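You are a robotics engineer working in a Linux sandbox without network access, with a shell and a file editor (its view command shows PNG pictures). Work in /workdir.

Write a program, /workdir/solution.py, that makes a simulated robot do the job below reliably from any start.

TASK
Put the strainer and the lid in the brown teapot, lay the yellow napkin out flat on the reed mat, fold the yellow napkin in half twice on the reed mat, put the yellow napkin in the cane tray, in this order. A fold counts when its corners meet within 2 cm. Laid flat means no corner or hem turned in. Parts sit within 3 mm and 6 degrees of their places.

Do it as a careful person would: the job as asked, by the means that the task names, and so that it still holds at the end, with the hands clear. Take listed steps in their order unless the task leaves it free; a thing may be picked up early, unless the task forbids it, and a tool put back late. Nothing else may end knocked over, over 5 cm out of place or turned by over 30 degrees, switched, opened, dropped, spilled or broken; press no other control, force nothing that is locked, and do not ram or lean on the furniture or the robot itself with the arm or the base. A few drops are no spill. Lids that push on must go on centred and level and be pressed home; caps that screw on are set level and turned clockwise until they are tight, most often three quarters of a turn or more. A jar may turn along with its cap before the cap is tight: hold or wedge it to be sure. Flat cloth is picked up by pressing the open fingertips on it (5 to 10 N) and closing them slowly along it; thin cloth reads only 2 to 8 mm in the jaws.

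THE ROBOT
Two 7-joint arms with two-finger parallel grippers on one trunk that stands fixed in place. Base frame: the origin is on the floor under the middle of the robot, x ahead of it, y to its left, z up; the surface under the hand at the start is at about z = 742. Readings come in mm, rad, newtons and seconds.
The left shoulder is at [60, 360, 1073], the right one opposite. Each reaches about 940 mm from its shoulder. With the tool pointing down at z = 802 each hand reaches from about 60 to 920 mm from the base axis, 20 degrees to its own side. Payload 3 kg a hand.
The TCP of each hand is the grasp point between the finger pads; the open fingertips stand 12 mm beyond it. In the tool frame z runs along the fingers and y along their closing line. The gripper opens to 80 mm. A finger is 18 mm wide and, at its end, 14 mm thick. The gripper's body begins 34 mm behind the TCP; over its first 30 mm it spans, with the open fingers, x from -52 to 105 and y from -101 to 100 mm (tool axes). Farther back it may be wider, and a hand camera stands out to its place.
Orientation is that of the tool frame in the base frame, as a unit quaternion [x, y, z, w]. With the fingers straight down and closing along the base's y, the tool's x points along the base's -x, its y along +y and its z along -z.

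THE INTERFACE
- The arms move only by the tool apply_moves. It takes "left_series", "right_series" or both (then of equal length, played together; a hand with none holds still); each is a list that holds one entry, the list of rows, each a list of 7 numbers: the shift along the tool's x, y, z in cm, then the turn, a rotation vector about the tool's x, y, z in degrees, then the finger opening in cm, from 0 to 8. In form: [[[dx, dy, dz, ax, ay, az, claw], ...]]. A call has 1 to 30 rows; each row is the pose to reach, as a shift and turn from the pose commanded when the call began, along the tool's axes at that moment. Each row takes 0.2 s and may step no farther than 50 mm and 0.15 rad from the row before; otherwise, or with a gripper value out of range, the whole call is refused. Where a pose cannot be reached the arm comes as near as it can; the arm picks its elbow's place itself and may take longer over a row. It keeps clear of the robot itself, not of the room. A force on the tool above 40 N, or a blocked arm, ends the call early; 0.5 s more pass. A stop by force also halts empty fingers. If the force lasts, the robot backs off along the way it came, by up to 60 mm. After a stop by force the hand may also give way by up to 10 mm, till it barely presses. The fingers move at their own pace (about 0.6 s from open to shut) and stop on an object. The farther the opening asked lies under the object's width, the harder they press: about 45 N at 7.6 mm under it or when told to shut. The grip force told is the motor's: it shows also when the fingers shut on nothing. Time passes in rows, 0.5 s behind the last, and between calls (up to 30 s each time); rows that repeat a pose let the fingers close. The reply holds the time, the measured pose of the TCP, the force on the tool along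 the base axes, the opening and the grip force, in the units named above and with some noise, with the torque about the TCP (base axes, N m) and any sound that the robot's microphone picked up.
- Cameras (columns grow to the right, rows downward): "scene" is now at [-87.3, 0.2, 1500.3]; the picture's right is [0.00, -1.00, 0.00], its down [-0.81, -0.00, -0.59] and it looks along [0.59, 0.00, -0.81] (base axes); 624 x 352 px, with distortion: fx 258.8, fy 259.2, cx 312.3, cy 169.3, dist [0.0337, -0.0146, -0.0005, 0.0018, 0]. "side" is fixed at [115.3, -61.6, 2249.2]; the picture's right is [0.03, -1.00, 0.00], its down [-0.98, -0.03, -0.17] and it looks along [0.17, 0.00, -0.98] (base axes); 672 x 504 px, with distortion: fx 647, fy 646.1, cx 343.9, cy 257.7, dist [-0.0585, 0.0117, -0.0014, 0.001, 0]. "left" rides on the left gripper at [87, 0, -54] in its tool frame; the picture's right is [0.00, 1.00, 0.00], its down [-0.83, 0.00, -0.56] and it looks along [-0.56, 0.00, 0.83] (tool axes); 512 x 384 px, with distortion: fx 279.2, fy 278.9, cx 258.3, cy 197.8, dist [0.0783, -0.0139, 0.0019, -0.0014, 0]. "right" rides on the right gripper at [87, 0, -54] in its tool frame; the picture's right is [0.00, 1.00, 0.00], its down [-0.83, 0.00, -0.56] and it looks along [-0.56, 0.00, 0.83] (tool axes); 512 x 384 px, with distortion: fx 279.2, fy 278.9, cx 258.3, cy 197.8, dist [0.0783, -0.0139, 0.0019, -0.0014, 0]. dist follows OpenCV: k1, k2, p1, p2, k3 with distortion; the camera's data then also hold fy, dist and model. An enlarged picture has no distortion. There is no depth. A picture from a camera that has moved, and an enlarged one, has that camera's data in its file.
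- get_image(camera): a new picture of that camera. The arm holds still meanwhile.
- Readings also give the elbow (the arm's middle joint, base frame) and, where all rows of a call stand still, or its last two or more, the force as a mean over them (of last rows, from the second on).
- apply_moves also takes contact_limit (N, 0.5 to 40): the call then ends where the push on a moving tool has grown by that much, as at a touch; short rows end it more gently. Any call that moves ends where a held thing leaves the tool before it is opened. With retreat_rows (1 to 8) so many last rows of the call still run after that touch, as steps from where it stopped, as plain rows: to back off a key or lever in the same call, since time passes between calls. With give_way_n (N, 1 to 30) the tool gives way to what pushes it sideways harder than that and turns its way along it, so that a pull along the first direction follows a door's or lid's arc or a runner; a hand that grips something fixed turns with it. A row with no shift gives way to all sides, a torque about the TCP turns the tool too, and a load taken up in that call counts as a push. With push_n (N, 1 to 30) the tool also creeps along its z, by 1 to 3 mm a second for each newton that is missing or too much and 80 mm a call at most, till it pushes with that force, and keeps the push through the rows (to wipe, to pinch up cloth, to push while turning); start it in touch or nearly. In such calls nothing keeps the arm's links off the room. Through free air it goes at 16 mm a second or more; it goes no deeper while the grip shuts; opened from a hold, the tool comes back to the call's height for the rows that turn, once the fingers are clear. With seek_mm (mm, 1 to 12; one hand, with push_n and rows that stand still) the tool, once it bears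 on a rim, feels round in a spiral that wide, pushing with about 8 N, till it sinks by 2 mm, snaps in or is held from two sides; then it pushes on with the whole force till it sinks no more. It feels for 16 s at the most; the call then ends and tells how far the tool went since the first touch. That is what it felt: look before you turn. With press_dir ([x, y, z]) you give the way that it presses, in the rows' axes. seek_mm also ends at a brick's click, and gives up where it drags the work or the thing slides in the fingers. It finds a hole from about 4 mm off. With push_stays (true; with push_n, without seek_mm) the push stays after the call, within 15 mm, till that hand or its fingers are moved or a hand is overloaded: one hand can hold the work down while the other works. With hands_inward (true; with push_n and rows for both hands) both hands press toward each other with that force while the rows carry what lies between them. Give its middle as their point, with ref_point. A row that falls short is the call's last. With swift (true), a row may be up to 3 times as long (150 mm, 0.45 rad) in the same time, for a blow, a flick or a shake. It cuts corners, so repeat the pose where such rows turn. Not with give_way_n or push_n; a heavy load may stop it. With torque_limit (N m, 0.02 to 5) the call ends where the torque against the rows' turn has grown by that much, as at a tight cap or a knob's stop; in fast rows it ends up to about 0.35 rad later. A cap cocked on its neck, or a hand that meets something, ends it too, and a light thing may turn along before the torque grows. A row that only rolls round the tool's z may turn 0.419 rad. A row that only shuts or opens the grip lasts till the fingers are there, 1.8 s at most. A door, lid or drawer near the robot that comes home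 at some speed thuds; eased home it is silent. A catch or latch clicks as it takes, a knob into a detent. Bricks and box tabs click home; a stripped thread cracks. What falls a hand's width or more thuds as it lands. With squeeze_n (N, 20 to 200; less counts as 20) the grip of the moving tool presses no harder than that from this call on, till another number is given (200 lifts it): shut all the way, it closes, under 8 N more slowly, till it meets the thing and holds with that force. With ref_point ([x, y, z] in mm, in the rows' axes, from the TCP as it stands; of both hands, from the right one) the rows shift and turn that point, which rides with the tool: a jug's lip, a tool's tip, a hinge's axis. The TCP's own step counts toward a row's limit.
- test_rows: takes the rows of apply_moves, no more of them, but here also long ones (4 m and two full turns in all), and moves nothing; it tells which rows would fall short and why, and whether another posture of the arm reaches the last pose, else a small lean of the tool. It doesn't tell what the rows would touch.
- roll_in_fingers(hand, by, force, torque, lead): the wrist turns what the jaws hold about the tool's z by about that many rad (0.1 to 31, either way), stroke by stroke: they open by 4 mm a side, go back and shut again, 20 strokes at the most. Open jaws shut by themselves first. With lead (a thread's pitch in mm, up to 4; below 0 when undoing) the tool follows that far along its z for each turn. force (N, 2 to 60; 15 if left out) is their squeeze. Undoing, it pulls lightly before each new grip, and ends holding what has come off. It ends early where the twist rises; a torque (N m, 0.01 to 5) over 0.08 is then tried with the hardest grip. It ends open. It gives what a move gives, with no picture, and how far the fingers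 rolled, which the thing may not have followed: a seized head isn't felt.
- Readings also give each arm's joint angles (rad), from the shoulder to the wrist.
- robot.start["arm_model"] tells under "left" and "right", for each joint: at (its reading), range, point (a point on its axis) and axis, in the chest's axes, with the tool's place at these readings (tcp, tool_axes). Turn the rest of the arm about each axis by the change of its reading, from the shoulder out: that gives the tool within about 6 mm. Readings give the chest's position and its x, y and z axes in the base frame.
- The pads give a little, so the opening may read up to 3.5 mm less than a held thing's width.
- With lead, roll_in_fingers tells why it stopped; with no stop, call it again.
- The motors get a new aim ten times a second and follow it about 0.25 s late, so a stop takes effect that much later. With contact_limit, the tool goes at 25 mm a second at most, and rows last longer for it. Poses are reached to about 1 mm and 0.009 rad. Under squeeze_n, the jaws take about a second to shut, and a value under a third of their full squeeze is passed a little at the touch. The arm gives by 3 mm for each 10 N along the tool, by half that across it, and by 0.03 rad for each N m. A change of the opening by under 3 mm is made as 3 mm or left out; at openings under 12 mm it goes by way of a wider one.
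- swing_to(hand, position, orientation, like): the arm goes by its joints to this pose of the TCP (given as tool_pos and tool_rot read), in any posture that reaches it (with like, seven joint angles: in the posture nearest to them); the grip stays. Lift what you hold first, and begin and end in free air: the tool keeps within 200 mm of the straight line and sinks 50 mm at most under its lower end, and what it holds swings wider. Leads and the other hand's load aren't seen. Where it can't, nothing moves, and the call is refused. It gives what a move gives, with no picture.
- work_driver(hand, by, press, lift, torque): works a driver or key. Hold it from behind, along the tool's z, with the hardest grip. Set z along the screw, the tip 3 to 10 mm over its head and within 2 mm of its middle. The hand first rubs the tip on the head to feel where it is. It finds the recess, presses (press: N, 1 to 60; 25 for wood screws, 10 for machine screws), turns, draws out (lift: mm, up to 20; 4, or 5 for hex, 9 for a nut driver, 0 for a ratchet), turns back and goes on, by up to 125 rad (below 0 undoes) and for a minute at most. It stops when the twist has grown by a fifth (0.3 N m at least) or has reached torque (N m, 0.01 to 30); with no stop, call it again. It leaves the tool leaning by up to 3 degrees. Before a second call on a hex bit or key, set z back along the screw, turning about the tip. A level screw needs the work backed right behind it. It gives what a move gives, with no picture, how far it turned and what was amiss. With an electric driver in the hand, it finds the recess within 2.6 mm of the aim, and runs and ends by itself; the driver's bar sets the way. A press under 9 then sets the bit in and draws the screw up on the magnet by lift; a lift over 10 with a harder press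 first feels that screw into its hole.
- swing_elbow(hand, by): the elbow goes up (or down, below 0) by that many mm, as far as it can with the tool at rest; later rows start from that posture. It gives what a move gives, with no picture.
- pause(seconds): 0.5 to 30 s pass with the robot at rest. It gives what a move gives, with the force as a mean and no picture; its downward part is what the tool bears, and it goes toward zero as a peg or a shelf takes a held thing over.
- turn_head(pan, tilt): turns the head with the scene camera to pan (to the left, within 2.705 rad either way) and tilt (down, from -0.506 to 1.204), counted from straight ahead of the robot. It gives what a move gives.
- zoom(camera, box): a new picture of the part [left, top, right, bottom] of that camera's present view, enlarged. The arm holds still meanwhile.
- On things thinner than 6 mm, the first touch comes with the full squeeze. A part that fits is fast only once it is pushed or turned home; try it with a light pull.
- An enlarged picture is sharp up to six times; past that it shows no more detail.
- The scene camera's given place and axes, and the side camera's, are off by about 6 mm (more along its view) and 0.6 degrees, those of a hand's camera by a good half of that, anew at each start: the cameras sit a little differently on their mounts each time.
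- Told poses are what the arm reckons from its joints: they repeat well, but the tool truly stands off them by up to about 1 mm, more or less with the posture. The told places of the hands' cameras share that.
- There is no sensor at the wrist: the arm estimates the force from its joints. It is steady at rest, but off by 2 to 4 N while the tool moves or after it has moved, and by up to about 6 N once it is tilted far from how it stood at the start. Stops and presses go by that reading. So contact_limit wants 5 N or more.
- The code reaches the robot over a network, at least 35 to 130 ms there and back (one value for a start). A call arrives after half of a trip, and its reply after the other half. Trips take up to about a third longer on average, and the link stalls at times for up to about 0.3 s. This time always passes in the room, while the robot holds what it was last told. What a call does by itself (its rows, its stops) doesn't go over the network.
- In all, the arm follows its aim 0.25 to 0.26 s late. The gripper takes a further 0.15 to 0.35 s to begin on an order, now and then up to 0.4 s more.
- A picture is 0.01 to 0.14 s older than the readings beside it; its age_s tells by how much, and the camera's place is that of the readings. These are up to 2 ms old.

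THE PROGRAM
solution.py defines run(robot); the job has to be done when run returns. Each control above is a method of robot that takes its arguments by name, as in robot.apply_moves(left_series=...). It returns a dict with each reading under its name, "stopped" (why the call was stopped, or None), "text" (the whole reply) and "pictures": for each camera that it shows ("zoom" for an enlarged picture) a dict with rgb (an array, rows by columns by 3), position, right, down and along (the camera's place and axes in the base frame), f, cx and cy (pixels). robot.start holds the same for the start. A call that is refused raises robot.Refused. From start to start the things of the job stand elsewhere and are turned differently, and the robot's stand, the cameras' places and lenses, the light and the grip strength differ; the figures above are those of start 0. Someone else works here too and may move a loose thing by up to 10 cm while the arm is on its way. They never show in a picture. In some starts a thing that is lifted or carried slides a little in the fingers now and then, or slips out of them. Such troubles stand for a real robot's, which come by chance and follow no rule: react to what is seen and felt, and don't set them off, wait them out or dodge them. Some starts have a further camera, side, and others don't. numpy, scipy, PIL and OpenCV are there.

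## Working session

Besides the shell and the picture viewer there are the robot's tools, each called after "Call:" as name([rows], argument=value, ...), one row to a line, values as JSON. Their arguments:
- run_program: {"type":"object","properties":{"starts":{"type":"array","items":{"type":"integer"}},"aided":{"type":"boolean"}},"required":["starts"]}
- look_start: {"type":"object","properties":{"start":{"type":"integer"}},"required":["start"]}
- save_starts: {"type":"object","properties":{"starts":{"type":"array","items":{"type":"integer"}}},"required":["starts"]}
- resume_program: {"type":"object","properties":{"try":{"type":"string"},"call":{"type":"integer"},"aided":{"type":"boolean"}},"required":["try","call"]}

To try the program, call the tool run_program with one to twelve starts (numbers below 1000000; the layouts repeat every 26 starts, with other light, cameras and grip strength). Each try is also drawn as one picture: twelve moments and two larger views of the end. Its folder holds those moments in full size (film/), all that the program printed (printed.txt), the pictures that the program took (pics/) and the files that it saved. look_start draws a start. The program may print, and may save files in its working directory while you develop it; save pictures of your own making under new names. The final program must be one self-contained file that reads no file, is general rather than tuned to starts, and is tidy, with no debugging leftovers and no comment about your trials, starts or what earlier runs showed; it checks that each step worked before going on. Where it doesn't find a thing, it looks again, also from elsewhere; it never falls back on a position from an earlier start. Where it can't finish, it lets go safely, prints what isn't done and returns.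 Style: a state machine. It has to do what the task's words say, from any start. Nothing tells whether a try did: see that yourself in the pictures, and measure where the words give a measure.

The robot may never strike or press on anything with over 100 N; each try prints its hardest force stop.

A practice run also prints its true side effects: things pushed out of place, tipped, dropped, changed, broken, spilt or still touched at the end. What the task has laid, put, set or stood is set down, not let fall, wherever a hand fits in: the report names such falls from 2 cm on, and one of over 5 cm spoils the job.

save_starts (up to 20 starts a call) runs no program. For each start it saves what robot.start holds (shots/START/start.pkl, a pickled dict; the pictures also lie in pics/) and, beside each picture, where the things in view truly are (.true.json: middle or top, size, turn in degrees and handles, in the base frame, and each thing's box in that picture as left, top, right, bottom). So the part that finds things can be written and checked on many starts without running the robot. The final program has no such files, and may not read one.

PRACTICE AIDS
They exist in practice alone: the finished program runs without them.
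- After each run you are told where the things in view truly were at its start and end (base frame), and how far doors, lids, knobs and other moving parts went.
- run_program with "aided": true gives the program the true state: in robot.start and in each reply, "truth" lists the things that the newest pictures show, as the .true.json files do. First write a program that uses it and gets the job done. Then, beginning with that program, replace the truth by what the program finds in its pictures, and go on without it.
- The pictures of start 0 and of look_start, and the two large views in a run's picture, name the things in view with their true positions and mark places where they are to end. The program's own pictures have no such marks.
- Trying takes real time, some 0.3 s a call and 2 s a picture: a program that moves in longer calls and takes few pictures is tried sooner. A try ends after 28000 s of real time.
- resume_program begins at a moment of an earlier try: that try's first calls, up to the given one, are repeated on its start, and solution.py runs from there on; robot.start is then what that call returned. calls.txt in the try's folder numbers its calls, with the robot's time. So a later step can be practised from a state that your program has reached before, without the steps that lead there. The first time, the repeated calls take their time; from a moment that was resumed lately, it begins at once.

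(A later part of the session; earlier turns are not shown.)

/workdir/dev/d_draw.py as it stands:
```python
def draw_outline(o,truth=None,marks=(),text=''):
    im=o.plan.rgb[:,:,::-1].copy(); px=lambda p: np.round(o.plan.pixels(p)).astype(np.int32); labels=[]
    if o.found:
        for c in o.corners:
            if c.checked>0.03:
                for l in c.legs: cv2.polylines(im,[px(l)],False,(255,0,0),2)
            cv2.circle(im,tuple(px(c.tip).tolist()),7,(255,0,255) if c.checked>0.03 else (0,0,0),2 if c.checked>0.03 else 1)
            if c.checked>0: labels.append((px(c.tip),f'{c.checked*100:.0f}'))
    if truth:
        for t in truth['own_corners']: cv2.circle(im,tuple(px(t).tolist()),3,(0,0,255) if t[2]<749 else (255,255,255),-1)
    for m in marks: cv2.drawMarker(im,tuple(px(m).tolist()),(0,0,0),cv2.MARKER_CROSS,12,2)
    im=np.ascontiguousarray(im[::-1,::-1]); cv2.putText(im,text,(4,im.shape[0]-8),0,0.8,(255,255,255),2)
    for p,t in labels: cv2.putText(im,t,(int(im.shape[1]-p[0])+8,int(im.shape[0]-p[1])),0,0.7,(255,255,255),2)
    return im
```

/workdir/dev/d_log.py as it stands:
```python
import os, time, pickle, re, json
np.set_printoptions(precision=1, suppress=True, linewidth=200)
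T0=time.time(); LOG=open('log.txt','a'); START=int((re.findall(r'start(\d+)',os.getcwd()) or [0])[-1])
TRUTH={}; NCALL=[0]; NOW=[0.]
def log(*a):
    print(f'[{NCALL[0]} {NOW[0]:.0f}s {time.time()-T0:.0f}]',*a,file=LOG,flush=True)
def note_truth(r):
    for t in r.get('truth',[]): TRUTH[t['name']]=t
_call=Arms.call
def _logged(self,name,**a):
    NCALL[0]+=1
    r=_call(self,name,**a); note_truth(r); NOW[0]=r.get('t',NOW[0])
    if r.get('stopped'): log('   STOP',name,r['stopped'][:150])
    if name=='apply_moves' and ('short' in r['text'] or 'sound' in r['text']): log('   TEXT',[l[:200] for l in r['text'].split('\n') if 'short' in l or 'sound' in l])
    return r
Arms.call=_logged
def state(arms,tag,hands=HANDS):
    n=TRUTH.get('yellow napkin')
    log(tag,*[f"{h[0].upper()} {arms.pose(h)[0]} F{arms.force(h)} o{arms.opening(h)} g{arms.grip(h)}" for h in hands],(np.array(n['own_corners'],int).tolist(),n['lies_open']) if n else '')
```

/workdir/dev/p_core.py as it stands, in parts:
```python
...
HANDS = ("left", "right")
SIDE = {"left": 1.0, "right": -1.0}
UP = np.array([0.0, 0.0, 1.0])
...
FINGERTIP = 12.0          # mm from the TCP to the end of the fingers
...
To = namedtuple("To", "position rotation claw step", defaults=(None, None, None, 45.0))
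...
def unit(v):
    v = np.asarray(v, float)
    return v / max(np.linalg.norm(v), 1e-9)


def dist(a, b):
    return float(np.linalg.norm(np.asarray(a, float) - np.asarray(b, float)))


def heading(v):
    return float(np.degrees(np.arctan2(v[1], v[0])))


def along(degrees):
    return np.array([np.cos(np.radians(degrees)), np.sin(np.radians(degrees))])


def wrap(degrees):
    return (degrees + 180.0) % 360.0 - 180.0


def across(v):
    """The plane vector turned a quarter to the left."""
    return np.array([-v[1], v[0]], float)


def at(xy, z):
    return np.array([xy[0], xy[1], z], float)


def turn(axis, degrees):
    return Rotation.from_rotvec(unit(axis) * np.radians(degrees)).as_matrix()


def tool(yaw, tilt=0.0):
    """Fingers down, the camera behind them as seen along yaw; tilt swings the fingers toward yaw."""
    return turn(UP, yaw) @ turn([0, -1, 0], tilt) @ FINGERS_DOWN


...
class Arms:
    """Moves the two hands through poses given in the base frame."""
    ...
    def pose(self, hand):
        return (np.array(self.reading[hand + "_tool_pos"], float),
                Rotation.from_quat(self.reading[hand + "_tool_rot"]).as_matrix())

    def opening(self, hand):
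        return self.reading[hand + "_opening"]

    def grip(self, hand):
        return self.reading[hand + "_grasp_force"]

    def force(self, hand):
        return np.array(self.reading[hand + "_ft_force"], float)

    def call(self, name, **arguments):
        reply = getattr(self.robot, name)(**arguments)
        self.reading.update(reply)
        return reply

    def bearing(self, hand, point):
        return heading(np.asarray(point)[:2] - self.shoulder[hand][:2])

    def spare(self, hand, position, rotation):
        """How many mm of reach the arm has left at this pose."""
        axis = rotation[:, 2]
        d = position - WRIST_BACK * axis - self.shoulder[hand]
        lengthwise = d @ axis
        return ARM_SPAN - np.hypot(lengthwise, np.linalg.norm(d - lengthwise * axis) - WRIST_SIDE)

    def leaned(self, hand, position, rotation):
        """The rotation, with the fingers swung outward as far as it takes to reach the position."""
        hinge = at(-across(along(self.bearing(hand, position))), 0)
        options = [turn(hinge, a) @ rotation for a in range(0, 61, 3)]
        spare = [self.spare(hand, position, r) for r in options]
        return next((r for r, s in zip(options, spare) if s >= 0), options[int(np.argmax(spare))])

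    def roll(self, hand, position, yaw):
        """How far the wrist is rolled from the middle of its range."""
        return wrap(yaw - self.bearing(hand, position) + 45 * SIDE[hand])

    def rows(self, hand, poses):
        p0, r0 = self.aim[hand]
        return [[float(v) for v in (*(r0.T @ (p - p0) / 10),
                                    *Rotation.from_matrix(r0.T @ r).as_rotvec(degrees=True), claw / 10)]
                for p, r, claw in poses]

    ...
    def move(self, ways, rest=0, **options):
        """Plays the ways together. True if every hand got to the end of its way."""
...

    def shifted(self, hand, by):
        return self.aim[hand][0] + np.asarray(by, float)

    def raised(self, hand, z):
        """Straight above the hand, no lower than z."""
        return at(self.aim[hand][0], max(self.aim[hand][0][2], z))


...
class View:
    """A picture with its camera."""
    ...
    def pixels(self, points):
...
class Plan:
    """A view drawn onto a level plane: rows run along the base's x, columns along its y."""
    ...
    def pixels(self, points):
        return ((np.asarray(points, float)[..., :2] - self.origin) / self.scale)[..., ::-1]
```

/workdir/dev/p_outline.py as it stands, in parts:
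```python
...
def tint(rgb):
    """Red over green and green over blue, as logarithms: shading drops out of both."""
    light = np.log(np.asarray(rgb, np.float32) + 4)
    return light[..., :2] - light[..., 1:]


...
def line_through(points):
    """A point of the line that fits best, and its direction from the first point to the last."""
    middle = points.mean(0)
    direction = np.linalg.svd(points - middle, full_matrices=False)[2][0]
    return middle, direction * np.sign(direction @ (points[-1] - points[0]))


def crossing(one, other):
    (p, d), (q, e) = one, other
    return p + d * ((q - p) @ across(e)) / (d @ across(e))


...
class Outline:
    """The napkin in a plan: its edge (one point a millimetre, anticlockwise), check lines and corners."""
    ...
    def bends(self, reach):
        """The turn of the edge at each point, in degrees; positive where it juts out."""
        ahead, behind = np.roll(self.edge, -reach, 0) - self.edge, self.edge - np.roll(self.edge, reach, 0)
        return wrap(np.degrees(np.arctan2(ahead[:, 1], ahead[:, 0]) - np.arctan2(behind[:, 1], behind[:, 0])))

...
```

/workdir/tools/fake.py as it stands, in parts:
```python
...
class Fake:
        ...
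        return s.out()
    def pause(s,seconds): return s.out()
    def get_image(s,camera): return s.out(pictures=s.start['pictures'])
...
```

View /workdir/runs/008_start11/film.png

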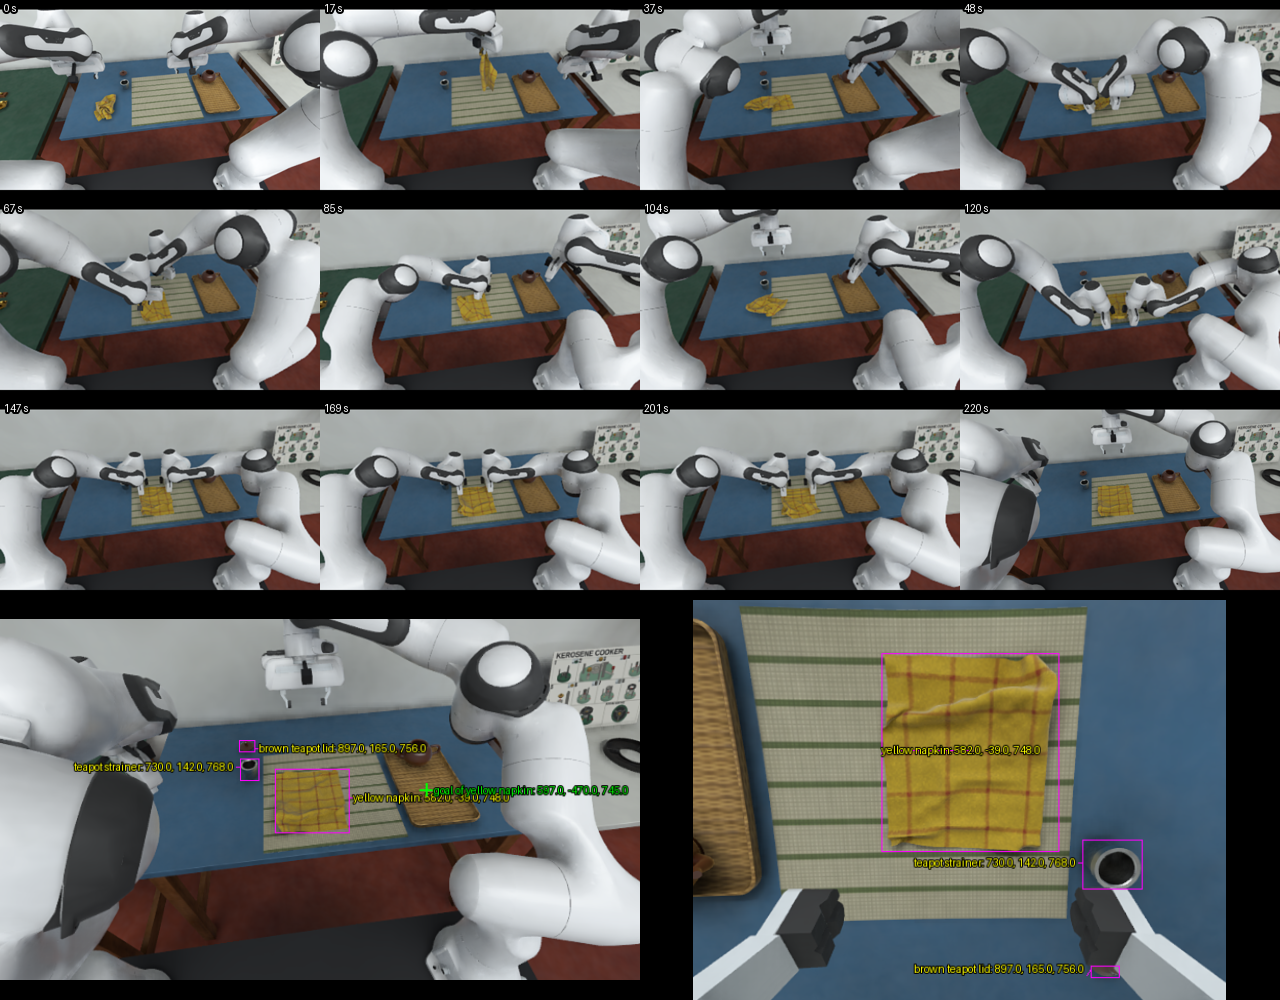

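```bash
cd /workdir; for s in 0 1 2 4 7 13 19; do grep -h -B1 -A2 -e "left the tool" -e "passed its limit" runs/008_start$s/log.txt | cut -c1-150 | grep -v RESULT; echo; done; grep -h PINCH runs/008_*/log.txt | python -c "
import sys,re,numpy as np
R={}
for l in sys.stdin:
    m=re.search(r'var(\d) took ([\d.]+) (\[.*?\]) (\[.*\])',l); a=eval(m[3]); b=eval(m[4])
    for x,y in zip(a,b): R.setdefault(m[1],[]).append((float(m[2]),*x,*y))
for k,v in sorted(R.items()):
    v=np.array(v); print(k,len(v),'time',np.percentile(v[:,0],[10,50,90]),'dz',np.percentile(v[:,1],[10,50,90]),'F',np.percentile(v[:,2],[10,50,90]),'open',np.percentile(v[:,3],[0,10,50,90]),'grip',np.percentile(v[:,4],[0,10,50,90]),'empty',(v[:,3]<0.8).sum())
"; grep -rh -A6 "test_rows\|would fall" runs/00[345]*/printed.txt runs/00[345]*/log.txt 2>/dev/null | cut -c1-400 | head -12
```

```text
[84 198s 902] twoD2 L273 [array([382.8, 102.4]), array([ 381.9, -131.2])] 90 234 far 1.0 [(-135, 0), (135, 0)]
[88 207s 923]    STOP apply_moves stopped in row 1 (left hand): the held thing left the tool; the commanded pose is now the measured one
[90 214s 951] PINCH var2 took 9.4 [(0.2, 9.2), (-0.3, 11.9)] [(2.6, 9.4), (2.2, 45.2)]
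[91 218s 966] hang True L [ 754.8  115.5 1041.8] F[ 1.7 -4.2 -0.4] o2.5 g9.1 R [ 754.6 -115.9 1041.3] F[-1.5  2.9 -0.8] o2.2 g44.8 ([[756, 111, 1020],

[20 51s 287] twoH2 L268 [array([619.9,  83. ]), array([407.3,  84.7])] 0 213 far 1.0 [(-90, 0), (90, 0)]
[23 59s 318]    STOP apply_moves stopped in row 1 (left hand): the held thing left the tool; the commanded pose is now the measured one
[24 60s 326] PINCH var0 took 3.6 [(0.3, 4.9), (0.0, 5.0)] [(0.0, 27.1), (2.4, 30.1)]
[26 65s 338]    TEXT ['left hand out of reach, approached as far as the arm can: row 12 (row 12: joint 1 at its end (1 is at the shoulder); short by 6
--
[29 66s 343] twoN0 L240 [array([615.1,  77.5]), array([ 592.6, -127.5])] 84 206 far -1.0 [(-96, 0), (84, 0)]
[32 73s 368]    STOP apply_moves stopped in row 1 (right hand): the held thing left the tool; the commanded pose is now the measured one
[33 75s 377] PINCH var0 took 2.9 [(0.0, 5.0), (0.4, 6.0)] [(1.9, 34.7), (1.9, 35.0)]
[34 78s 401] hang True L [ 300.   103.6 1101.7] F[-0.3 -0.5  0. ] o1.9 g35.0 R [ 300.1 -102.7 1102.1] F[-0.8  0.9 -0.6] o1.9 g35.2 ([[282, -129, 838],

[43 117s 604] one0 tip [ 568.3 -102.3] 69 -90
[46 124s 615]    STOP apply_moves stopped in row 1 (left hand): the force on the tool passed its limit at 40 N (the readings are from after the stop);
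[47 125s 620] PINCH var1 took 2.1 [(-1.4, 6.8)] [(2.2, 22.0)]
[49 135s 662] laid True L [568.7 239.8 761.4] F[-0.4 -1.2  0.6] o2.2 g22.6 ([[569, 246, 743], [556, 66, 743], [607, -126, 750], [510, -1, 743]], 0.34)

[64 168s 776] one0 tip [470.3 -54. ] 68 -90
[67 175s 786]    STOP apply_moves stopped in row 1 (left hand): the force on the tool passed its limit at 40 N (the readings are from after the stop);
[68 176s 790] PINCH var1 took 2.3 [(-0.9, 6.3)] [(2.2, 41.8)]
[70 185s 834] laid True L [560.8 278.8 762.1] F[-0.1  0.5  0.6] o1.9 g41.9 ([[561, 295, 748], [503, 100, 743], [626, -90, 743], [575, 64, 744]], 0.38)

[11 27s 170] twoN0 L214 [array([544. , 233.3]), array([558.6,  46.6])] 94 187 far -1.0 [(-86, 0), (94, 0)]
[14 34s 211]    STOP apply_moves stopped in row 1 (left hand): the held thing left the tool; the commanded pose is now the measured one
[17 41s 268] PINCH var2 took 8.9 [(1.2, 10.7), (0.3, 3.7)] [(4.2, 10.4), (3.2, 4.2)]
[18 44s 300] hang True L [ 324.8   94.2 1100.7] F[-0.6 -2.6 -1.7] o4.2 g10.5 R [ 325.6  -94.7 1100.8] F[ 0.8  0.7 -1.8] o3.2 g4.6 ([[375, -56, 900], [
--
[74 187s 879] one0 tip [583.5  -2.4] 67 -90
[77 194s 894]    STOP apply_moves stopped in row 1 (left hand): the force on the tool passed its limit at 40 N (the readings are from after the stop);
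[78 195s 899] PINCH var1 took 2.8 [(-1.1, 7.0)] [(2.2, 39.9)]
[80 204s 947] laid True L [559.9 279.6 763. ] F[ 0.6  0.3 -1.5] o2.2 g39.7 ([[560, 280, 755], [527, 108, 747], [659, -4, 749], [568, 99, 743]], 0.32)

[28 75s 378] twoN0 L160 [array([535.5,  32.6]), array([653.8, -33.7])] 151 136 far 1.0 [(-29, 10), (151, 10)]
[32 82s 405]    STOP apply_moves stopped in row 1 (right hand): the held thing left the tool; the commanded pose is now the measured one
[34 89s 438] PINCH var2 took 9.0 [(0.9, 4.9), (2.3, 5.4)] [(2.3, 29.1), (1.7, 8.3)]
[35 94s 464] hang True L [ 829.7 -146.7 1102.2] F[ 1.8 -1.7 -2.8] o2.3 g29.0 R [ 830.1 -283.  1101.9] F[-1.6  0.   0.4] o1.7 g7.8 ([[830, -242, 810], 

[11 31s 160] one0 tip [473.4 -82. ] 77 -90
[14 37s 174]    STOP apply_moves stopped in row 1 (left hand): the force on the tool passed its limit at 40 N (the readings are from after the stop); 
[17 40s 189] PINCH var2 took 4.0 [(-1.4, 6.0)] [(2.0, 28.8)]
[19 50s 254] laid True L [520.3 239.6 762.3] F[0.7 0.2 1.7] o2.0 g29.2 ([[520, 255, 761], [484, 45, 745], [598, -115, 759], [467, 11, 748]], 0.43)

0 45 time [2.44 3.5  6.6 ] dz [-0.56  0.1   0.82] F [ 3.44  5.4  11.56] open [0.   1.9  2.4  3.46] grip [ 2.9   7.62 20.1  39.36] empty 1
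1 41 time [2.6 4.1 6.9] dz [-0.7  0.   1.1] F [2.5 5.8 7.4] open [0.  1.8 2.2 2.9] grip [ 0.   8.2 24.8 44.6] empty 1
2 52 time [ 4.4   8.75 10.09] dz [-0.67  0.2   1.29] F [ 3.33  6.55 11.06] open [1.7 1.9 2.3 4.1] grip [ 3.3   5.09 20.35 35.28] empty 0
{'stopped': None, 'text': 'left hand would fall short: row 1 (row 1: the arm is stretched; short by 236.0 mm and 0.0 rad; no clear posture reaches the last pose from here)', 'left hand would fall short': 'row 1 (row 1: the arm is stretched; short by 236.0 mm and 0.0 rad; no clear posture reaches the last pose from here)', 'truth': [{'name': 'teapot strainer', 'centre': [595.0, 253.0, 768.0], 'size
```

```bash
cd /workdir; python - <<'EOF'
s=open('dev/p_core.py').read()
s=s.replace('''    def shifted(self''','''    def clear(self, ways):
        """True if the hands can go through these (position, rotation) pairs without falling short."""
        series = {h + "_series": [self.rows(h, [(p, r, self.claw[h]) for p, r in way])] for h, way in ways.items()}
        return not any("fall short" in key for key in self.robot.test_rows(**series))

    def unwind(self, hand):
        """Brings a twisted upper arm back into the plane of the arm, with the tool left where it is."""
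        joints = list(self.reading[hand + "_joint angles"])
        if abs(joints[2]) < 0.55:
            return
        position, rotation = self.aim[hand]
        joints[0], joints[2], joints[4] = -SIDE[hand] * np.radians(self.bearing(hand, position)), 0.0, 0.0
        try:
            self.call("swing_to", hand=hand, position=position.tolist(), like=[float(j) for j in joints],
                      orientation=Rotation.from_matrix(rotation).as_quat().tolist())
        except self.robot.Refused:
            return
        self.aim[hand] = self.pose(hand)

    def shifted(self''')
open('dev/p_core.py','w').write(s)
s=open('dev/d_log.py').read()
s=s.replace("    r=_call(self,name,**a); note_truth(r); NOW[0]=r.get('t',NOW[0])\n","""    t0=NOW[0]; q0=self.reading.get(a.get('hand','')+'_joint angles')
    try: r=_call(self,name,**a)
    except Exception as e: log('   REFUSED',name,str(e)[:200]); raise
    note_truth(r); NOW[0]=r.get('t',NOW[0])
    if name=='swing_to': log('   SWING',a['hand'],f'{NOW[0]-t0:.1f}s',np.array(q0),np.array(r[a['hand']+'_joint angles']))
""")
s+='''_clear=Arms.clear
def _clear2(self,ways):
    NCALL[0]+=1; keep=self.robot; got=[]
    class P:
        def test_rows(_,**k): got.append(keep.test_rows(**k)); return got[0]
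    self.robot=P()
    try: ok=_clear(self,ways)
    finally: self.robot=keep
    if not ok or NCALL[0]<20: log('   TEST',ok,got[0]['text'][:230].replace('\\n',' | '))
    return ok
Arms.clear=_clear2
def truth_text():
    n=TRUTH.get('yellow napkin'); return f"open {n['lies_open']} {np.array(n['own_corners'],int).tolist()}" if n else ''
'''
s=s.replace(",(np.array(n['own_corners'],int).tolist(),n['lies_open']) if n else '')",")")
open('dev/d_log.py','w').write(s)
s=open('dev/p_outline.py').read()
s+='''
    def quad(self):
        """The four corners that the sides point to, anticlockwise, whatever became of the tips."""
        box = cv2.boxPoints(cv2.minAreaRect(self.edge.astype(np.float32))).astype(float)
        box = box[np.argsort([heading(p - self.middle) for p in box])]
        for _ in range(3):
            sides = []
            for a, b in zip(box, np.roll(box, -1, 0)):
                direction = unit(b - a)
                share, off = (self.edge - a) @ direction / dist(a, b), (self.edge - a) @ across(direction)
                near = (np.abs(share - 0.5) < 0.33) & (np.abs(off) < 45)
                sides.append(line_through(self.edge[near][np.argsort(share[near])]) if near.sum() > 20 else (a, direction))
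            box = np.array([crossing(sides[k - 1], sides[k]) for k in range(4)])
        return box

    def nearest(self, point):
        return self.edge[np.argmin(np.linalg.norm(self.edge - point, axis=1))]

    def depth(self, point):
        """How far the point lies inside the outline."""
        return cv2.pointPolygonTest(self.edge.astype(np.float32), tuple(map(float, point)), True)
'''
open('dev/p_outline.py','w').write(s)
s=open('tools/fake.py').read()
s=s.replace("    def pause(","    def test_rows(s,**k): return {'text':'ok'}\n    def swing_to(s,**k): return s.out()\n    def pause(")
open('tools/fake.py','w').write(s)
EOF
cat > dev/e6.py <<'EOF'
TABLE=740.; MAT=742.; SIZE=290.
Grip=namedtuple('Grip','spot yaw tilt width out')
class Job:
    def __init__(s,robot):
        note_truth(robot.start); s.arms=Arms(robot); s.mat=np.array(TRUTH['reed mat']['top'][:2])
        s.place=np.clip([560,0],s.mat-50,s.mat+50); s.c=np.array(TRUTH['yellow napkin']['centre'][:2]); s.held=[]; s.n=0
        s.rng=np.random.default_rng(START); s.white=np.array([0.02,0.2]); s.did='start'; s.it=0; s.o=None
    def surf(s,q): return MAT if (abs(q-s.mat)<228).all() else TABLE
    def away(s,z=830):
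        arms=s.arms; d=at(unit((arms.aim['left'][0]-arms.aim['right'][0])[:2]),0)*60*(dist(arms.aim['left'][0],arms.aim['right'][0])<400)
        return {h:[To(arms.raised(h,min(z,785)),step=30),To(arms.raised(h,z)+SIDE[h]*d)] for h in HANDS}
    def look(s,c,half=230):
        arms=s.arms
        hand='left' if c[1]>-30 else 'right'; other='right' if hand=='left' else 'left'
        R=tool(0,-24); cam=at([np.clip(c[0]+10,420,680),c[1]],1170); p=cam-R@[87,0,-54]; W=s.away()
        W[hand].append(To(p,R,80)); W[other].append(To(at([560,c[1]+SIDE[other]*430],1000),tool(-SIDE[other]*45),80))
        for k in range(2):
            ok=arms.move(W)
            for h in HANDS: arms.unwind(h)
            if ok: break
            W={h:w[-1:] for h,w in W.items()}
        uv=s.peek(hand).pixels([at(c+half*np.array(k),MAT) for k in((1,1),(1,-1),(-1,1),(-1,-1))])
        lo=np.maximum(uv.min(0),0); hi=np.minimum(uv.max(0),[512,384])
        z=View(arms.call('zoom',camera=hand,box=[int(x) for x in (*lo,*hi)])['pictures']['zoom'])
        pm=Plan(z,s.mat,np.array([205,205]),MAT,4.); g=tint(pm.rgb[pm.seen]); g=g[(g[:,1]<0.4)&(abs(g[:,0]-.03)<.2)&(g[:,1]>0)]
        if len(g)>100: s.white=np.median(g,0)
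        pl=Plan(z,c,half+40,MAT+1); pl.seen[:,:max(0,int(s.mat[1]-236-pl.origin[1]))]=False
        o=Outline(pl,s.white)
        pickle.dump(dict(view=z.__dict__,truth=TRUTH['yellow napkin'],c=c,mat=TRUTH['reed mat'],white=s.white),open(f'look{NCALL[0]:03d}.pkl','wb'))
        return o
    def see(s):
        o=s.look(s.c)
        if o.found and not o.whole: o=s.look(o.middle)
        if not o.found: o=s.look(np.array(TRUTH['yellow napkin']['centre'][:2]))
        s.c=o.middle; s.o=o; s.it+=1; s.prev=s.did; s.T=TRUTH['yellow napkin']
        log('RESULT',s.did,'area',round(o.area/841),truth_text()); s.note(s.did,[],False)
        return o
    def note(s,did,marks,say=True):
        s.did=did; cv2.imwrite(f'plan{s.it:02d}.png',draw_outline(s.o,s.T,marks,f"{s.prev} {s.T['lies_open']}"))
        if say: log('DO',did,np.array(marks).round().tolist())
    def peek(s,hand):
        v=View(s.arms.robot.start['pictures'][hand]); p,R=s.arms.pose(hand)
        v.position=p+R@[87,0,-54]; v.axes=np.array([[0,1,0],[-.83,0,-.56],[-.56,0,.83]])@R.T
        return v
    def tilt_for(s,h,q,yaw,first=0):
        opts=sorted(range(-40,21,2),key=lambda t:abs(t-first)); sp=[s.arms.spare(h,at(q,755),tool(yaw,t)) for t in opts]
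        return next((t for t,x in zip(opts,sp) if x>=0),opts[int(np.argmax(sp))])
    def touch(s,q,tilt): return s.surf(q)+1.5+FINGERTIP*np.cos(np.radians(tilt))+9*abs(np.sin(np.radians(tilt)))
    def poses(s,G):
        d=unit(G['left'].spot-G['right'].spot)*np.clip(340-dist(G['left'].spot,G['right'].spot),0,200)/2 if len(G)==2 else np.zeros(2)
        P={}
        for h,g in G.items():
            z=s.touch(g.spot,g.tilt); R=tool(g.yaw,g.tilt); p=at(g.spot+SIDE[h]*d,z+110)
            P[h]=[(p,s.arms.leaned(h,p,R)),(at(g.spot,z+28),R),(at(g.spot,z+4),R)]
        return P
    def hover(s,G):
        P=s.poses(G)
        return s.arms.move({h:[To(*p[0],G[h].width),To(*p[1]),To(*p[2],step=12)] for h,p in P.items()})
    def pinch(s,G):
        arms=s.arms; Z={h:s.touch(g.spot,g.tilt) for h,g in G.items()}
        if not s.hover(G): state(arms,'approach failed',G); return False
        t1=NOW[0]
        arms.move({h:[To(at(g.spot,Z[h]-2),step=3)] for h,g in G.items()}); Zm={h:arms.pose(h)[0][2] for h in G}; a=[(round(Zm[h]-Z[h],1),arms.force(h)[2]) for h in G]
        arms.move({h:[To(at(g.spot,Zm[h]-1.1),claw=0),To(at(g.spot-g.out*g.width/2,Zm[h]-1.1),step=12)] for h,g in G.items()})
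        arms.move({h:[To(claw=0)] for h in G}); t2=NOW[0]
        for k in range(2):
            if arms.move({h:[To(at(arms.aim[h][0],Zm[h]+40),step=14)] for h in G}): break
        log(f'PINCH took {t2-t1:.1f}',[(float(x),float(y)) for x,y in a],[(arms.opening(h),arms.grip(h)) for h in G])
        return all(arms.opening(h)>0.8 for h in G)
    def drop(s,hs):
        s.arms.move({h:[To(at(s.arms.aim[h][0],MAT+22),step=20),To(claw=45)] for h in hs})
    def release(s,G,rel):
        arms=s.arms; Z={h:s.touch(g.spot,g.tilt) for h,g in G.items()}
        if rel==0: arms.move({h:[To(claw=40)] for h in G}); return
        arms.move({h:[To(at(g.spot,Z[h]-1.5),step=2)] for h,g in G.items()}); Zm={h:arms.pose(h)[0][2] for h in G}; t=NOW[0]
        arms.move({h:[To(at(g.spot,Zm[h]-0.8),claw=g.width+12),To(at(g.spot+g.out*(g.width/2+6),Zm[h]-0.8),step=9)] for h,g in G.items()})
        log('released',[round(Zm[h]-Z[h],1) for h in G],[arms.opening(h) for h in G],[arms.force(h)[2] for h in G])
    def one(s,o):
        arms=s.arms; true=[c for c in o.corners if c.checked>0.04 and all(dist(c.tip,p)>80 for p in s.held)]
        if true: c=max(true,key=lambda c:c.checked*1000+dist(c.tip,o.middle)*.3); C,d=c.tip,c.inward
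        else:
            C=o.edge[np.argmax(np.linalg.norm(o.edge-o.middle,axis=1)+s.rng.normal(0,15,len(o.edge))*(s.it>1))]; d=unit(o.edge[np.linalg.norm(o.edge-C,axis=1)<35].mean(0)-C)
        q=C+d*28; x=np.clip(s.place[0],0,600); y0=max(s.mat[1]-150,-230)
        yaw,end=min([(heading(d)+90+k,k) for k in (0,180)],key=lambda y:max(abs(arms.roll('left',q,y[0])),abs(arms.roll('left',[x,y0],y[1])),abs(arms.roll('left',[x,y0+430],y[1]))))
        s.note('one '+('corner' if true else 'tip'),[q])
        if arms.aim['right'][0][1]>-300: arms.move({'right':[To(at([520,-520],1050),tool(0))]})
        if not s.pinch({'left':Grip(q,yaw,s.tilt_for('left',q,yaw),44,np.zeros(2))}): s.drop(['left']); return
        way=[at(q,950),at([x,y0],1140),at([x,y0+110],1070),at([x,y0+260],900),at([x,y0+370],790),at([x,y0+430],761)]
        W=[To(p,arms.leaned('left',p,tool(yaw if k==0 else end))) for k,p in enumerate(way)]
        ok=arms.move({'left':W[:2],'right':[To(at([520,-600],1050),tool(0))]},rest=2) and arms.move({'left':W[2:]})
        s.drop(['left']); s.c=np.array([x,y0+230]); s.held=[np.array([x,y0+440])]
    def chords(s,o):
        out=[]; true=[c for c in o.corners if c.checked>0.05]; fine=lambda p:any(dist(c.tip,p)<15 for c in true); held=lambda p:any(dist(q,p)<55 for q in s.held)
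        for c in true:
            for k in (0,1):
                L=len(c.legs[k]); e=c.legs[k][-1]
                if L>255 or (L>200 and held(e) and dist(c.tip,s.held[np.argmin([dist(q,e) for q in s.held])])>245):
                    far=e if L>255 else min(s.held,key=lambda q:dist(q,e)); far=min(o.corners,key=lambda t:dist(t.tip,far)).tip if L<=255 else far
                    if dist(c.tip,far)>240: out.append((300+40*fine(far)-abs(dist(c.tip,far)-282),'side',c.tip,far) if k==0 else (300+40*fine(far)-abs(dist(c.tip,far)-282),'side',far,c.tip))
                elif L>135:
                    p=c.legs[k][max(125,L-35)]; out.append((90+L*.35,'hem',*((c.tip,p) if k==0 else (p,c.tip))))
        tips=[o.edge[i] for i in np.flatnonzero((o.bends(30)>22)&(o.bends(30)>=maximum_filter1d(o.bends(30),41,mode='wrap')))]
        for a in tips:
            for b in tips:
                L=dist(a,b)
                if 190<L<335:
                    off=(o.edge-a)@across(unit(b-a))
                    if off.min()>-28 and off.max()>70:
                        out.append((120+sum(55*fine(p)+35*held(p) for p in (a,b))-.5*abs(L-285)+off.min()+.1*off.max(),'chord',a,b))
        return out
    def grips(s,o,kind,a,b,var):
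        # the cloth lies to the left of a -> b
        d=unit(b-a); n=across(d); arms=s.arms
        if kind=='side': inset,w=((19,44),(27,32))[var]; qs=[a+(d+n)*inset,b+(n-d)*inset]
        elif kind=='hem': w=40; qs=[a+d*12+n*16,b-d*12+n*16]
        else:
            w=44; qs=[p+unit(o.edge[np.linalg.norm(o.edge-p,axis=1)<45].mean(0)-p)*24 for p in (a,b)]
        opts=[]
        for ql,qr in (qs,qs[::-1]):
            hd=90+wrap(heading(ql-qr)-90); span=dist(ql,qr); far=np.sign(n@along(hd-90))
            if abs(hd-90)>115: continue
            for first in ([0,14] if span>200 else [14,20]):
                G={}
                for h,q in zip(HANDS,(ql,qr)):
                    yaw=hd-90-SIDE[h]*(90+45*far*(kind!='hem'))
                    G[h]=Grip(q,yaw,s.tilt_for(h,q,yaw,first),w,(unit(SIDE[h]*along(hd)-n) if kind=='side' else np.zeros(2)))
                opts.append((max(dist(g.spot,arms.shoulder[h][:2]) for h,g in G.items())-1.5*(ql[1]-qr[1])+first,G,far))
        for _,G,far in sorted(opts,key=lambda x:x[0]):
            if arms.clear({h:p[::2] for h,p in s.poses(G).items()}): return G,far
        return None,0
    def lay(s,G,far,rel,depth):
        arms=s.arms
        if not s.pinch(G): s.drop(HANDS); return
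        l,r=(arms.aim[h][0][:2] for h in HANDS); hd=90+wrap(heading(l-r)-90); span=dist(l,r); m0=(l+r)/2; y=s.place[1]
        off={h:g.yaw-hd+90 for h,g in G.items()}; first=0 if span>200 else 14
        xe=s.place[0]-far*(145-depth); x0=np.clip(xe+far*(SIZE-depth+75),310,860)
        k=max(int(abs(hd-90)/8.2),int(dist(at(m0,160),at([x0,y],345))/45))+1
        way=[(at(m0,MAT+160)+f*(at([x0,y],MAT+345)-at(m0,MAT+160)),hd+(90-hd)*f) for f in np.linspace(0,1,k+1)]+[(at([x0,y],MAT+SIZE-depth+22),90)]; k+=2
        way+=[(at([x0-far*90,y],MAT+SIZE-depth-40),90),(at([xe+far*110,y],MAT+90),90),(at([xe+far*40,y],MAT+30),90)]
        W={}; E={}
        for h in HANDS:
            W[h]=[]
            for p,a in way:
                q=p+SIDE[h]*at(along(a),0)*span/2; W[h].append(To(q,arms.leaned(h,q,tool(a-90+off[h],first)),step=49.5 if len(W[h])<k else 38))
            q=np.array([xe,y+SIDE[h]*span/2]); t=s.tilt_for(h,q,off[h],first); E[h]=Grip(q,off[h],t,G[h].width,turn(UP,90-hd)[:2,:2]@G[h].out)
            W[h].append(To(at(q,s.touch(q,t)+3),tool(off[h],t),step=15))
        ok=arms.move({h:w[:k] for h,w in W.items()},rest=1)
        if not ok: state(arms,'hang failed')
        if arms.move({h:w[k:] for h,w in W.items()}): s.release(E,rel)
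        else: state(arms,'lay failed'); s.drop(HANDS)
        s.c=s.place.copy(); s.held=[E[h].spot+E[h].out*25 for h in HANDS]
    def stroke(s,o,paths,dz,anchor=None):
        # paths: list of (start,end) for one hand; the other hand holds the cloth down
        arms=s.arms; a,b=paths[0]; d=unit(b-a); h='left' if a[1]>o.middle[1] else 'right'; k='right' if h=='left' else 'left'
        if anchor is None:
            pts=[a+np.array([x,y]) for x in range(-260,261,15) for y in range(-260,261,15)]
            pts=[p for p in pts if 165<dist(p,a)<230 and (a-p)[1]*SIDE[h]>60 and o.depth(p)>32]
            if not pts: log('no anchor'); return
            anchor=min(pts,key=lambda p:abs((p-a)@across(d))-.3*abs(p[1]-a[1]))
        hd=heading(a-anchor)
        G={h:Grip(a,hd+180,min(s.tilt_for(h,q,hd+180) for q in (a,b)),12,0),k:Grip(anchor,hd,s.tilt_for(k,anchor,hd),45,0)}
        if not s.hover(G): state(arms,'stroke approach failed'); return
        z=s.touch(a,G[h].tilt)+s.layers; zk=s.touch(anchor,G[k].tilt)+s.layers
        arms.move({k:[To(at(anchor,zk-2.5),step=3)]}); W=[]
        for a,b in paths: W+=[To(at(a,z+22)),To(at(a,z+5),step=12),To(at(a,z+dz),step=3),To(),To(at(b,z+dz),step=14),To(at(b,z+25))]
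        arms.move({h:W[2:]}); state(arms,'stroked',[k])
        arms.move(s.away(800))
    def iron(s,o,quad,which,dz):
        for c in quad[which]:
            gap=dist(c,o.nearest(c)); d=unit(c-o.nearest(c)) if gap>12 else unit(c-quad.mean(0)) if s.layers==0 else np.sign(c-quad.mean(0))/2**.5
            s.stroke(o,[(c-d*(2*gap+50),c+d*22)],dz)
    def fold1(s,o,var):
        arms=s.arms; Q=o.quad(); Q=np.roll(Q,-int(np.argmin(Q@[1,1])),0)   # near right, far right, far left, near left
        G,far=s.grips(o,'side',Q[1],Q[2],var); s.note(f'fold1 v{var}',[g.spot for g in G.values()])
        if not s.pinch(G): s.drop(HANDS); return
        log('pinched',truth_text()); W={}; E={}; hk=s.rng.choice([.85,1.0])
        for h,(f,n) in zip(HANDS,((Q[2],Q[3]),(Q[1],Q[0]))):
            p=arms.aim[h][0][:2]; d=unit(n-f); mid=(f+n)/2; r=(mid-G[h].spot)@d; e=p+d*2*((mid-p)@d); t=s.tilt_for(h,e,G[h].yaw); m=(p+e)/2
            W[h]=[To(at(p+(m-p)*.45,MAT+r*.68*hk),step=25),To(at(m,MAT+r*hk),tool(G[h].yaw,t),step=25),To(at(e+(m-e)*.45,MAT+r*.62*hk),step=25),To(at(e+(m-e)*.1,MAT+30),step=25),To(at(e,s.touch(e,t)+5),step=8)]
        arms.move({h:w[:2] for h,w in W.items()}); arms.call('get_image',camera='scene'); log('apex',hk,truth_text())
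        arms.move({h:w[2:] for h,w in W.items()}); log('down',truth_text()); arms.move({h:[To(claw=36)] for h in HANDS}); s.did+=f' h{hk}'
        s.c=(Q[0]+Q[3])/2*.75+(Q[1]+Q[2])/2*.25; return Q
def run(robot):
    j=Job(robot); j.layers=0; stall=0; best=0; var=START%2; dz=(-0.6,0.2)[START//2%2]; sides=0
    while NOW[0]<200:
        o=j.see()
        if o.area>0.86*SIZE**2: break
        stall=0 if o.area>best+2500 else stall+1; best=max(best,o.area); G=None
        if j.it>1 and stall<4:
            for sc,kind,a,b in sorted([(c[0]+j.rng.normal(0,1+25*stall),*c[1:]) for c in j.chords(o)],key=lambda c:-c[0])[:4]:
                G,far=j.grips(o,kind,a,b,var)
                if G: break
        if G: j.note(f'{kind}{var if kind=="side" else ""} L{dist(a,b):.0f}',[g.spot for g in G.values()]); j.lay(G,far,int(kind=='side' and var==1),(35,38)[var] if kind=='side' else 18)
        else: j.one(o); stall=0; best=0
    else: return
    gaps=lambda o,Q: np.array([dist(c,o.nearest(c)) for c in Q])
    Q=o.quad(); log('gaps',gaps(o,Q),'sides',np.linalg.norm(Q-np.roll(Q,1,0),axis=1))
    j.note(f'iron {dz}',Q); j.iron(o,Q,[0,1,2,3],dz); o=j.see(); Q=o.quad(); g=gaps(o,Q); log('gaps',g,'sides',np.linalg.norm(Q-np.roll(Q,1,0),axis=1))
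    if g.max()>11:
        c=Q[g.argmax()]; n=o.nearest(c); d=unit(c-n); j.note('roll',[c])
        j.stroke(o,[(n-d*8,n-d*(2*g.max()+20))],-1.0); o=j.see(); j.note('iron2',[c]); j.stroke(o,[(c-d*(2*g.max()+70),c+d*22)],dz); o=j.see()
    if NOW[0]>230: return
    Q=j.fold1(o,START//4%2)
    if Q is None: return
    o=j.see(); j.layers=1.5; Q=o.quad(); Q=np.roll(Q,-int(np.argmin(Q@[1,1])),0); j.note('iron3',Q); j.iron(o,Q,[0,3],dz); o=j.see()
EOF
cd dev; cat p_core.py p_outline.py d_log.py d_draw.py e6.py > ../solution.py; cd ..; python tools/fake.py 0 '/workdir/runs/008_start0/look*.pkl'; cut -c1-150 /tmp/fake_start0/log.txt | grep -v -e PINCH -e TEST| head -40;  python tools/fake.py 5 '/workdir/runs/008_start5/look*.pkl'; cut -c1-150 /tmp/fake_start5/log.txt | grep DO
```

```text
[4 4s 0] RESULT start area 52 open 0.21 [[319, 367, 741], [335, 291, 741], [491, 331, 741], [369, 393, 760]]
[4 4s 0] DO one corner [[628.0, -30.0]]
[15 27s 0] RESULT one corner area 93 open 0.21 [[319, 367, 741], [335, 291, 741], [491, 331, 741], [369, 393, 760]]
[15 27s 0] gaps [ 4.2  7.6  2.1 11.7] sides [297.8 274.6 265.7 287.7]
[15 27s 0] DO iron -0.6 [[448.0, -173.0], [718.0, -121.0], [691.0, 143.0], [404.0, 122.0]]
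[18 36s 0] stroked L [611.6  49.7 753. ] F[0. 0. 0.] o45.0 g0.1
[22 45s 0] stroked L [495.3  47.7 753. ] F[0. 0. 0.] o45.0 g0.1
[26 54s 0] stroked R [516.1 -68.5 753. ] F[0. 0. 0.] o45.0 g0.2
[30 63s 0] stroked R [636.2 -64.2 753. ] F[0. 0. 0.] o45.0 g0.2
[35 71s 0] RESULT iron -0.6 area 97 open 0.21 [[319, 367, 741], [335, 291, 741], [491, 331, 741], [369, 393, 760]]
[35 71s 0] gaps [24.2  3.7 10.2  6.2] sides [294.7 294.9 276.7 286.1]
[35 71s 0] DO roll [[372.0, -211.0]]
[38 79s 0] stroked L [539.5 -27.7 753. ] F[0. 0. 0.] o45.0 g0.1
[43 85s 1] RESULT roll area 98 open 0.21 [[319, 367, 741], [335, 291, 741], [491, 331, 741], [369, 393, 760]]
[43 85s 1] DO iron2 [[372.0, -211.0]]
[46 93s 1] stroked L [568.6   5.1 753. ] F[0. 0. 0.] o45.0 g0.1
[51 101s 1] RESULT iron2 area 98 open 0.21 [[319, 367, 741], [335, 291, 741], [491, 331, 741], [369, 393, 760]]
[52 101s 1] DO fold1 v0 [[590.0, 117.0], [587.0, -125.0]]
[57 108s 1] pinched open 0.21 [[319, 367, 741], [335, 291, 741], [491, 331, 741], [369, 393, 760]]
[59 110s 1] apex 1.0 open 0.21 [[319, 367, 741], [335, 291, 741], [491, 331, 741], [369, 393, 760]]
[60 113s 1] down open 0.21 [[319, 367, 741], [335, 291, 741], [491, 331, 741], [369, 393, 760]]
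[63 117s 1] RESULT fold1 v0 h1.0 area 97 open 0.21 [[319, 367, 741], [335, 291, 741], [491, 331, 741], [369, 393, 760]]
[63 117s 1] DO iron3 [[365.0, -152.0], [651.0, -138.0], [652.0, 145.0], [365.0, 139.0]]
[66 126s 1] stroked L [564.6  47.5 754.5] F[0. 0. 0.] o45.0 g0.1
[70 134s 1] stroked R [ 447.  -108.6  754.5] F[0. 0. 0.] o45.0 g0.2
[75 140s 1] RESULT iron3 area 98 open 0.21 [[319, 367, 741], [335, 291, 741], [491, 331, 741], [369, 393, 760]]
[4 4s 0] DO one corner [[691.0, 20.0]]
[16 28s 0] DO chord L255 [[545.0, 338.0], [515.0, 106.0]]
[29 53s 0] DO chord L213 [[551.0, 359.0], [488.0, 179.0]]
[42 78s 1] DO chord L262 [[545.0, 360.0], [529.0, 132.0]]
[55 103s 1] DO chord L202 [[507.0, 219.0], [572.0, 62.0]]
[67 128s 1] DO one tip [[552.0, 374.0]]
[79 149s 1] DO chord L259 [[698.0, 184.0], [690.0, -43.0]]
[92 170s 1] DO chord L301 [[563.0, 375.0], [550.0, 93.0]]
[104 194s 1] DO one tip [[547.0, 379.0]]
```

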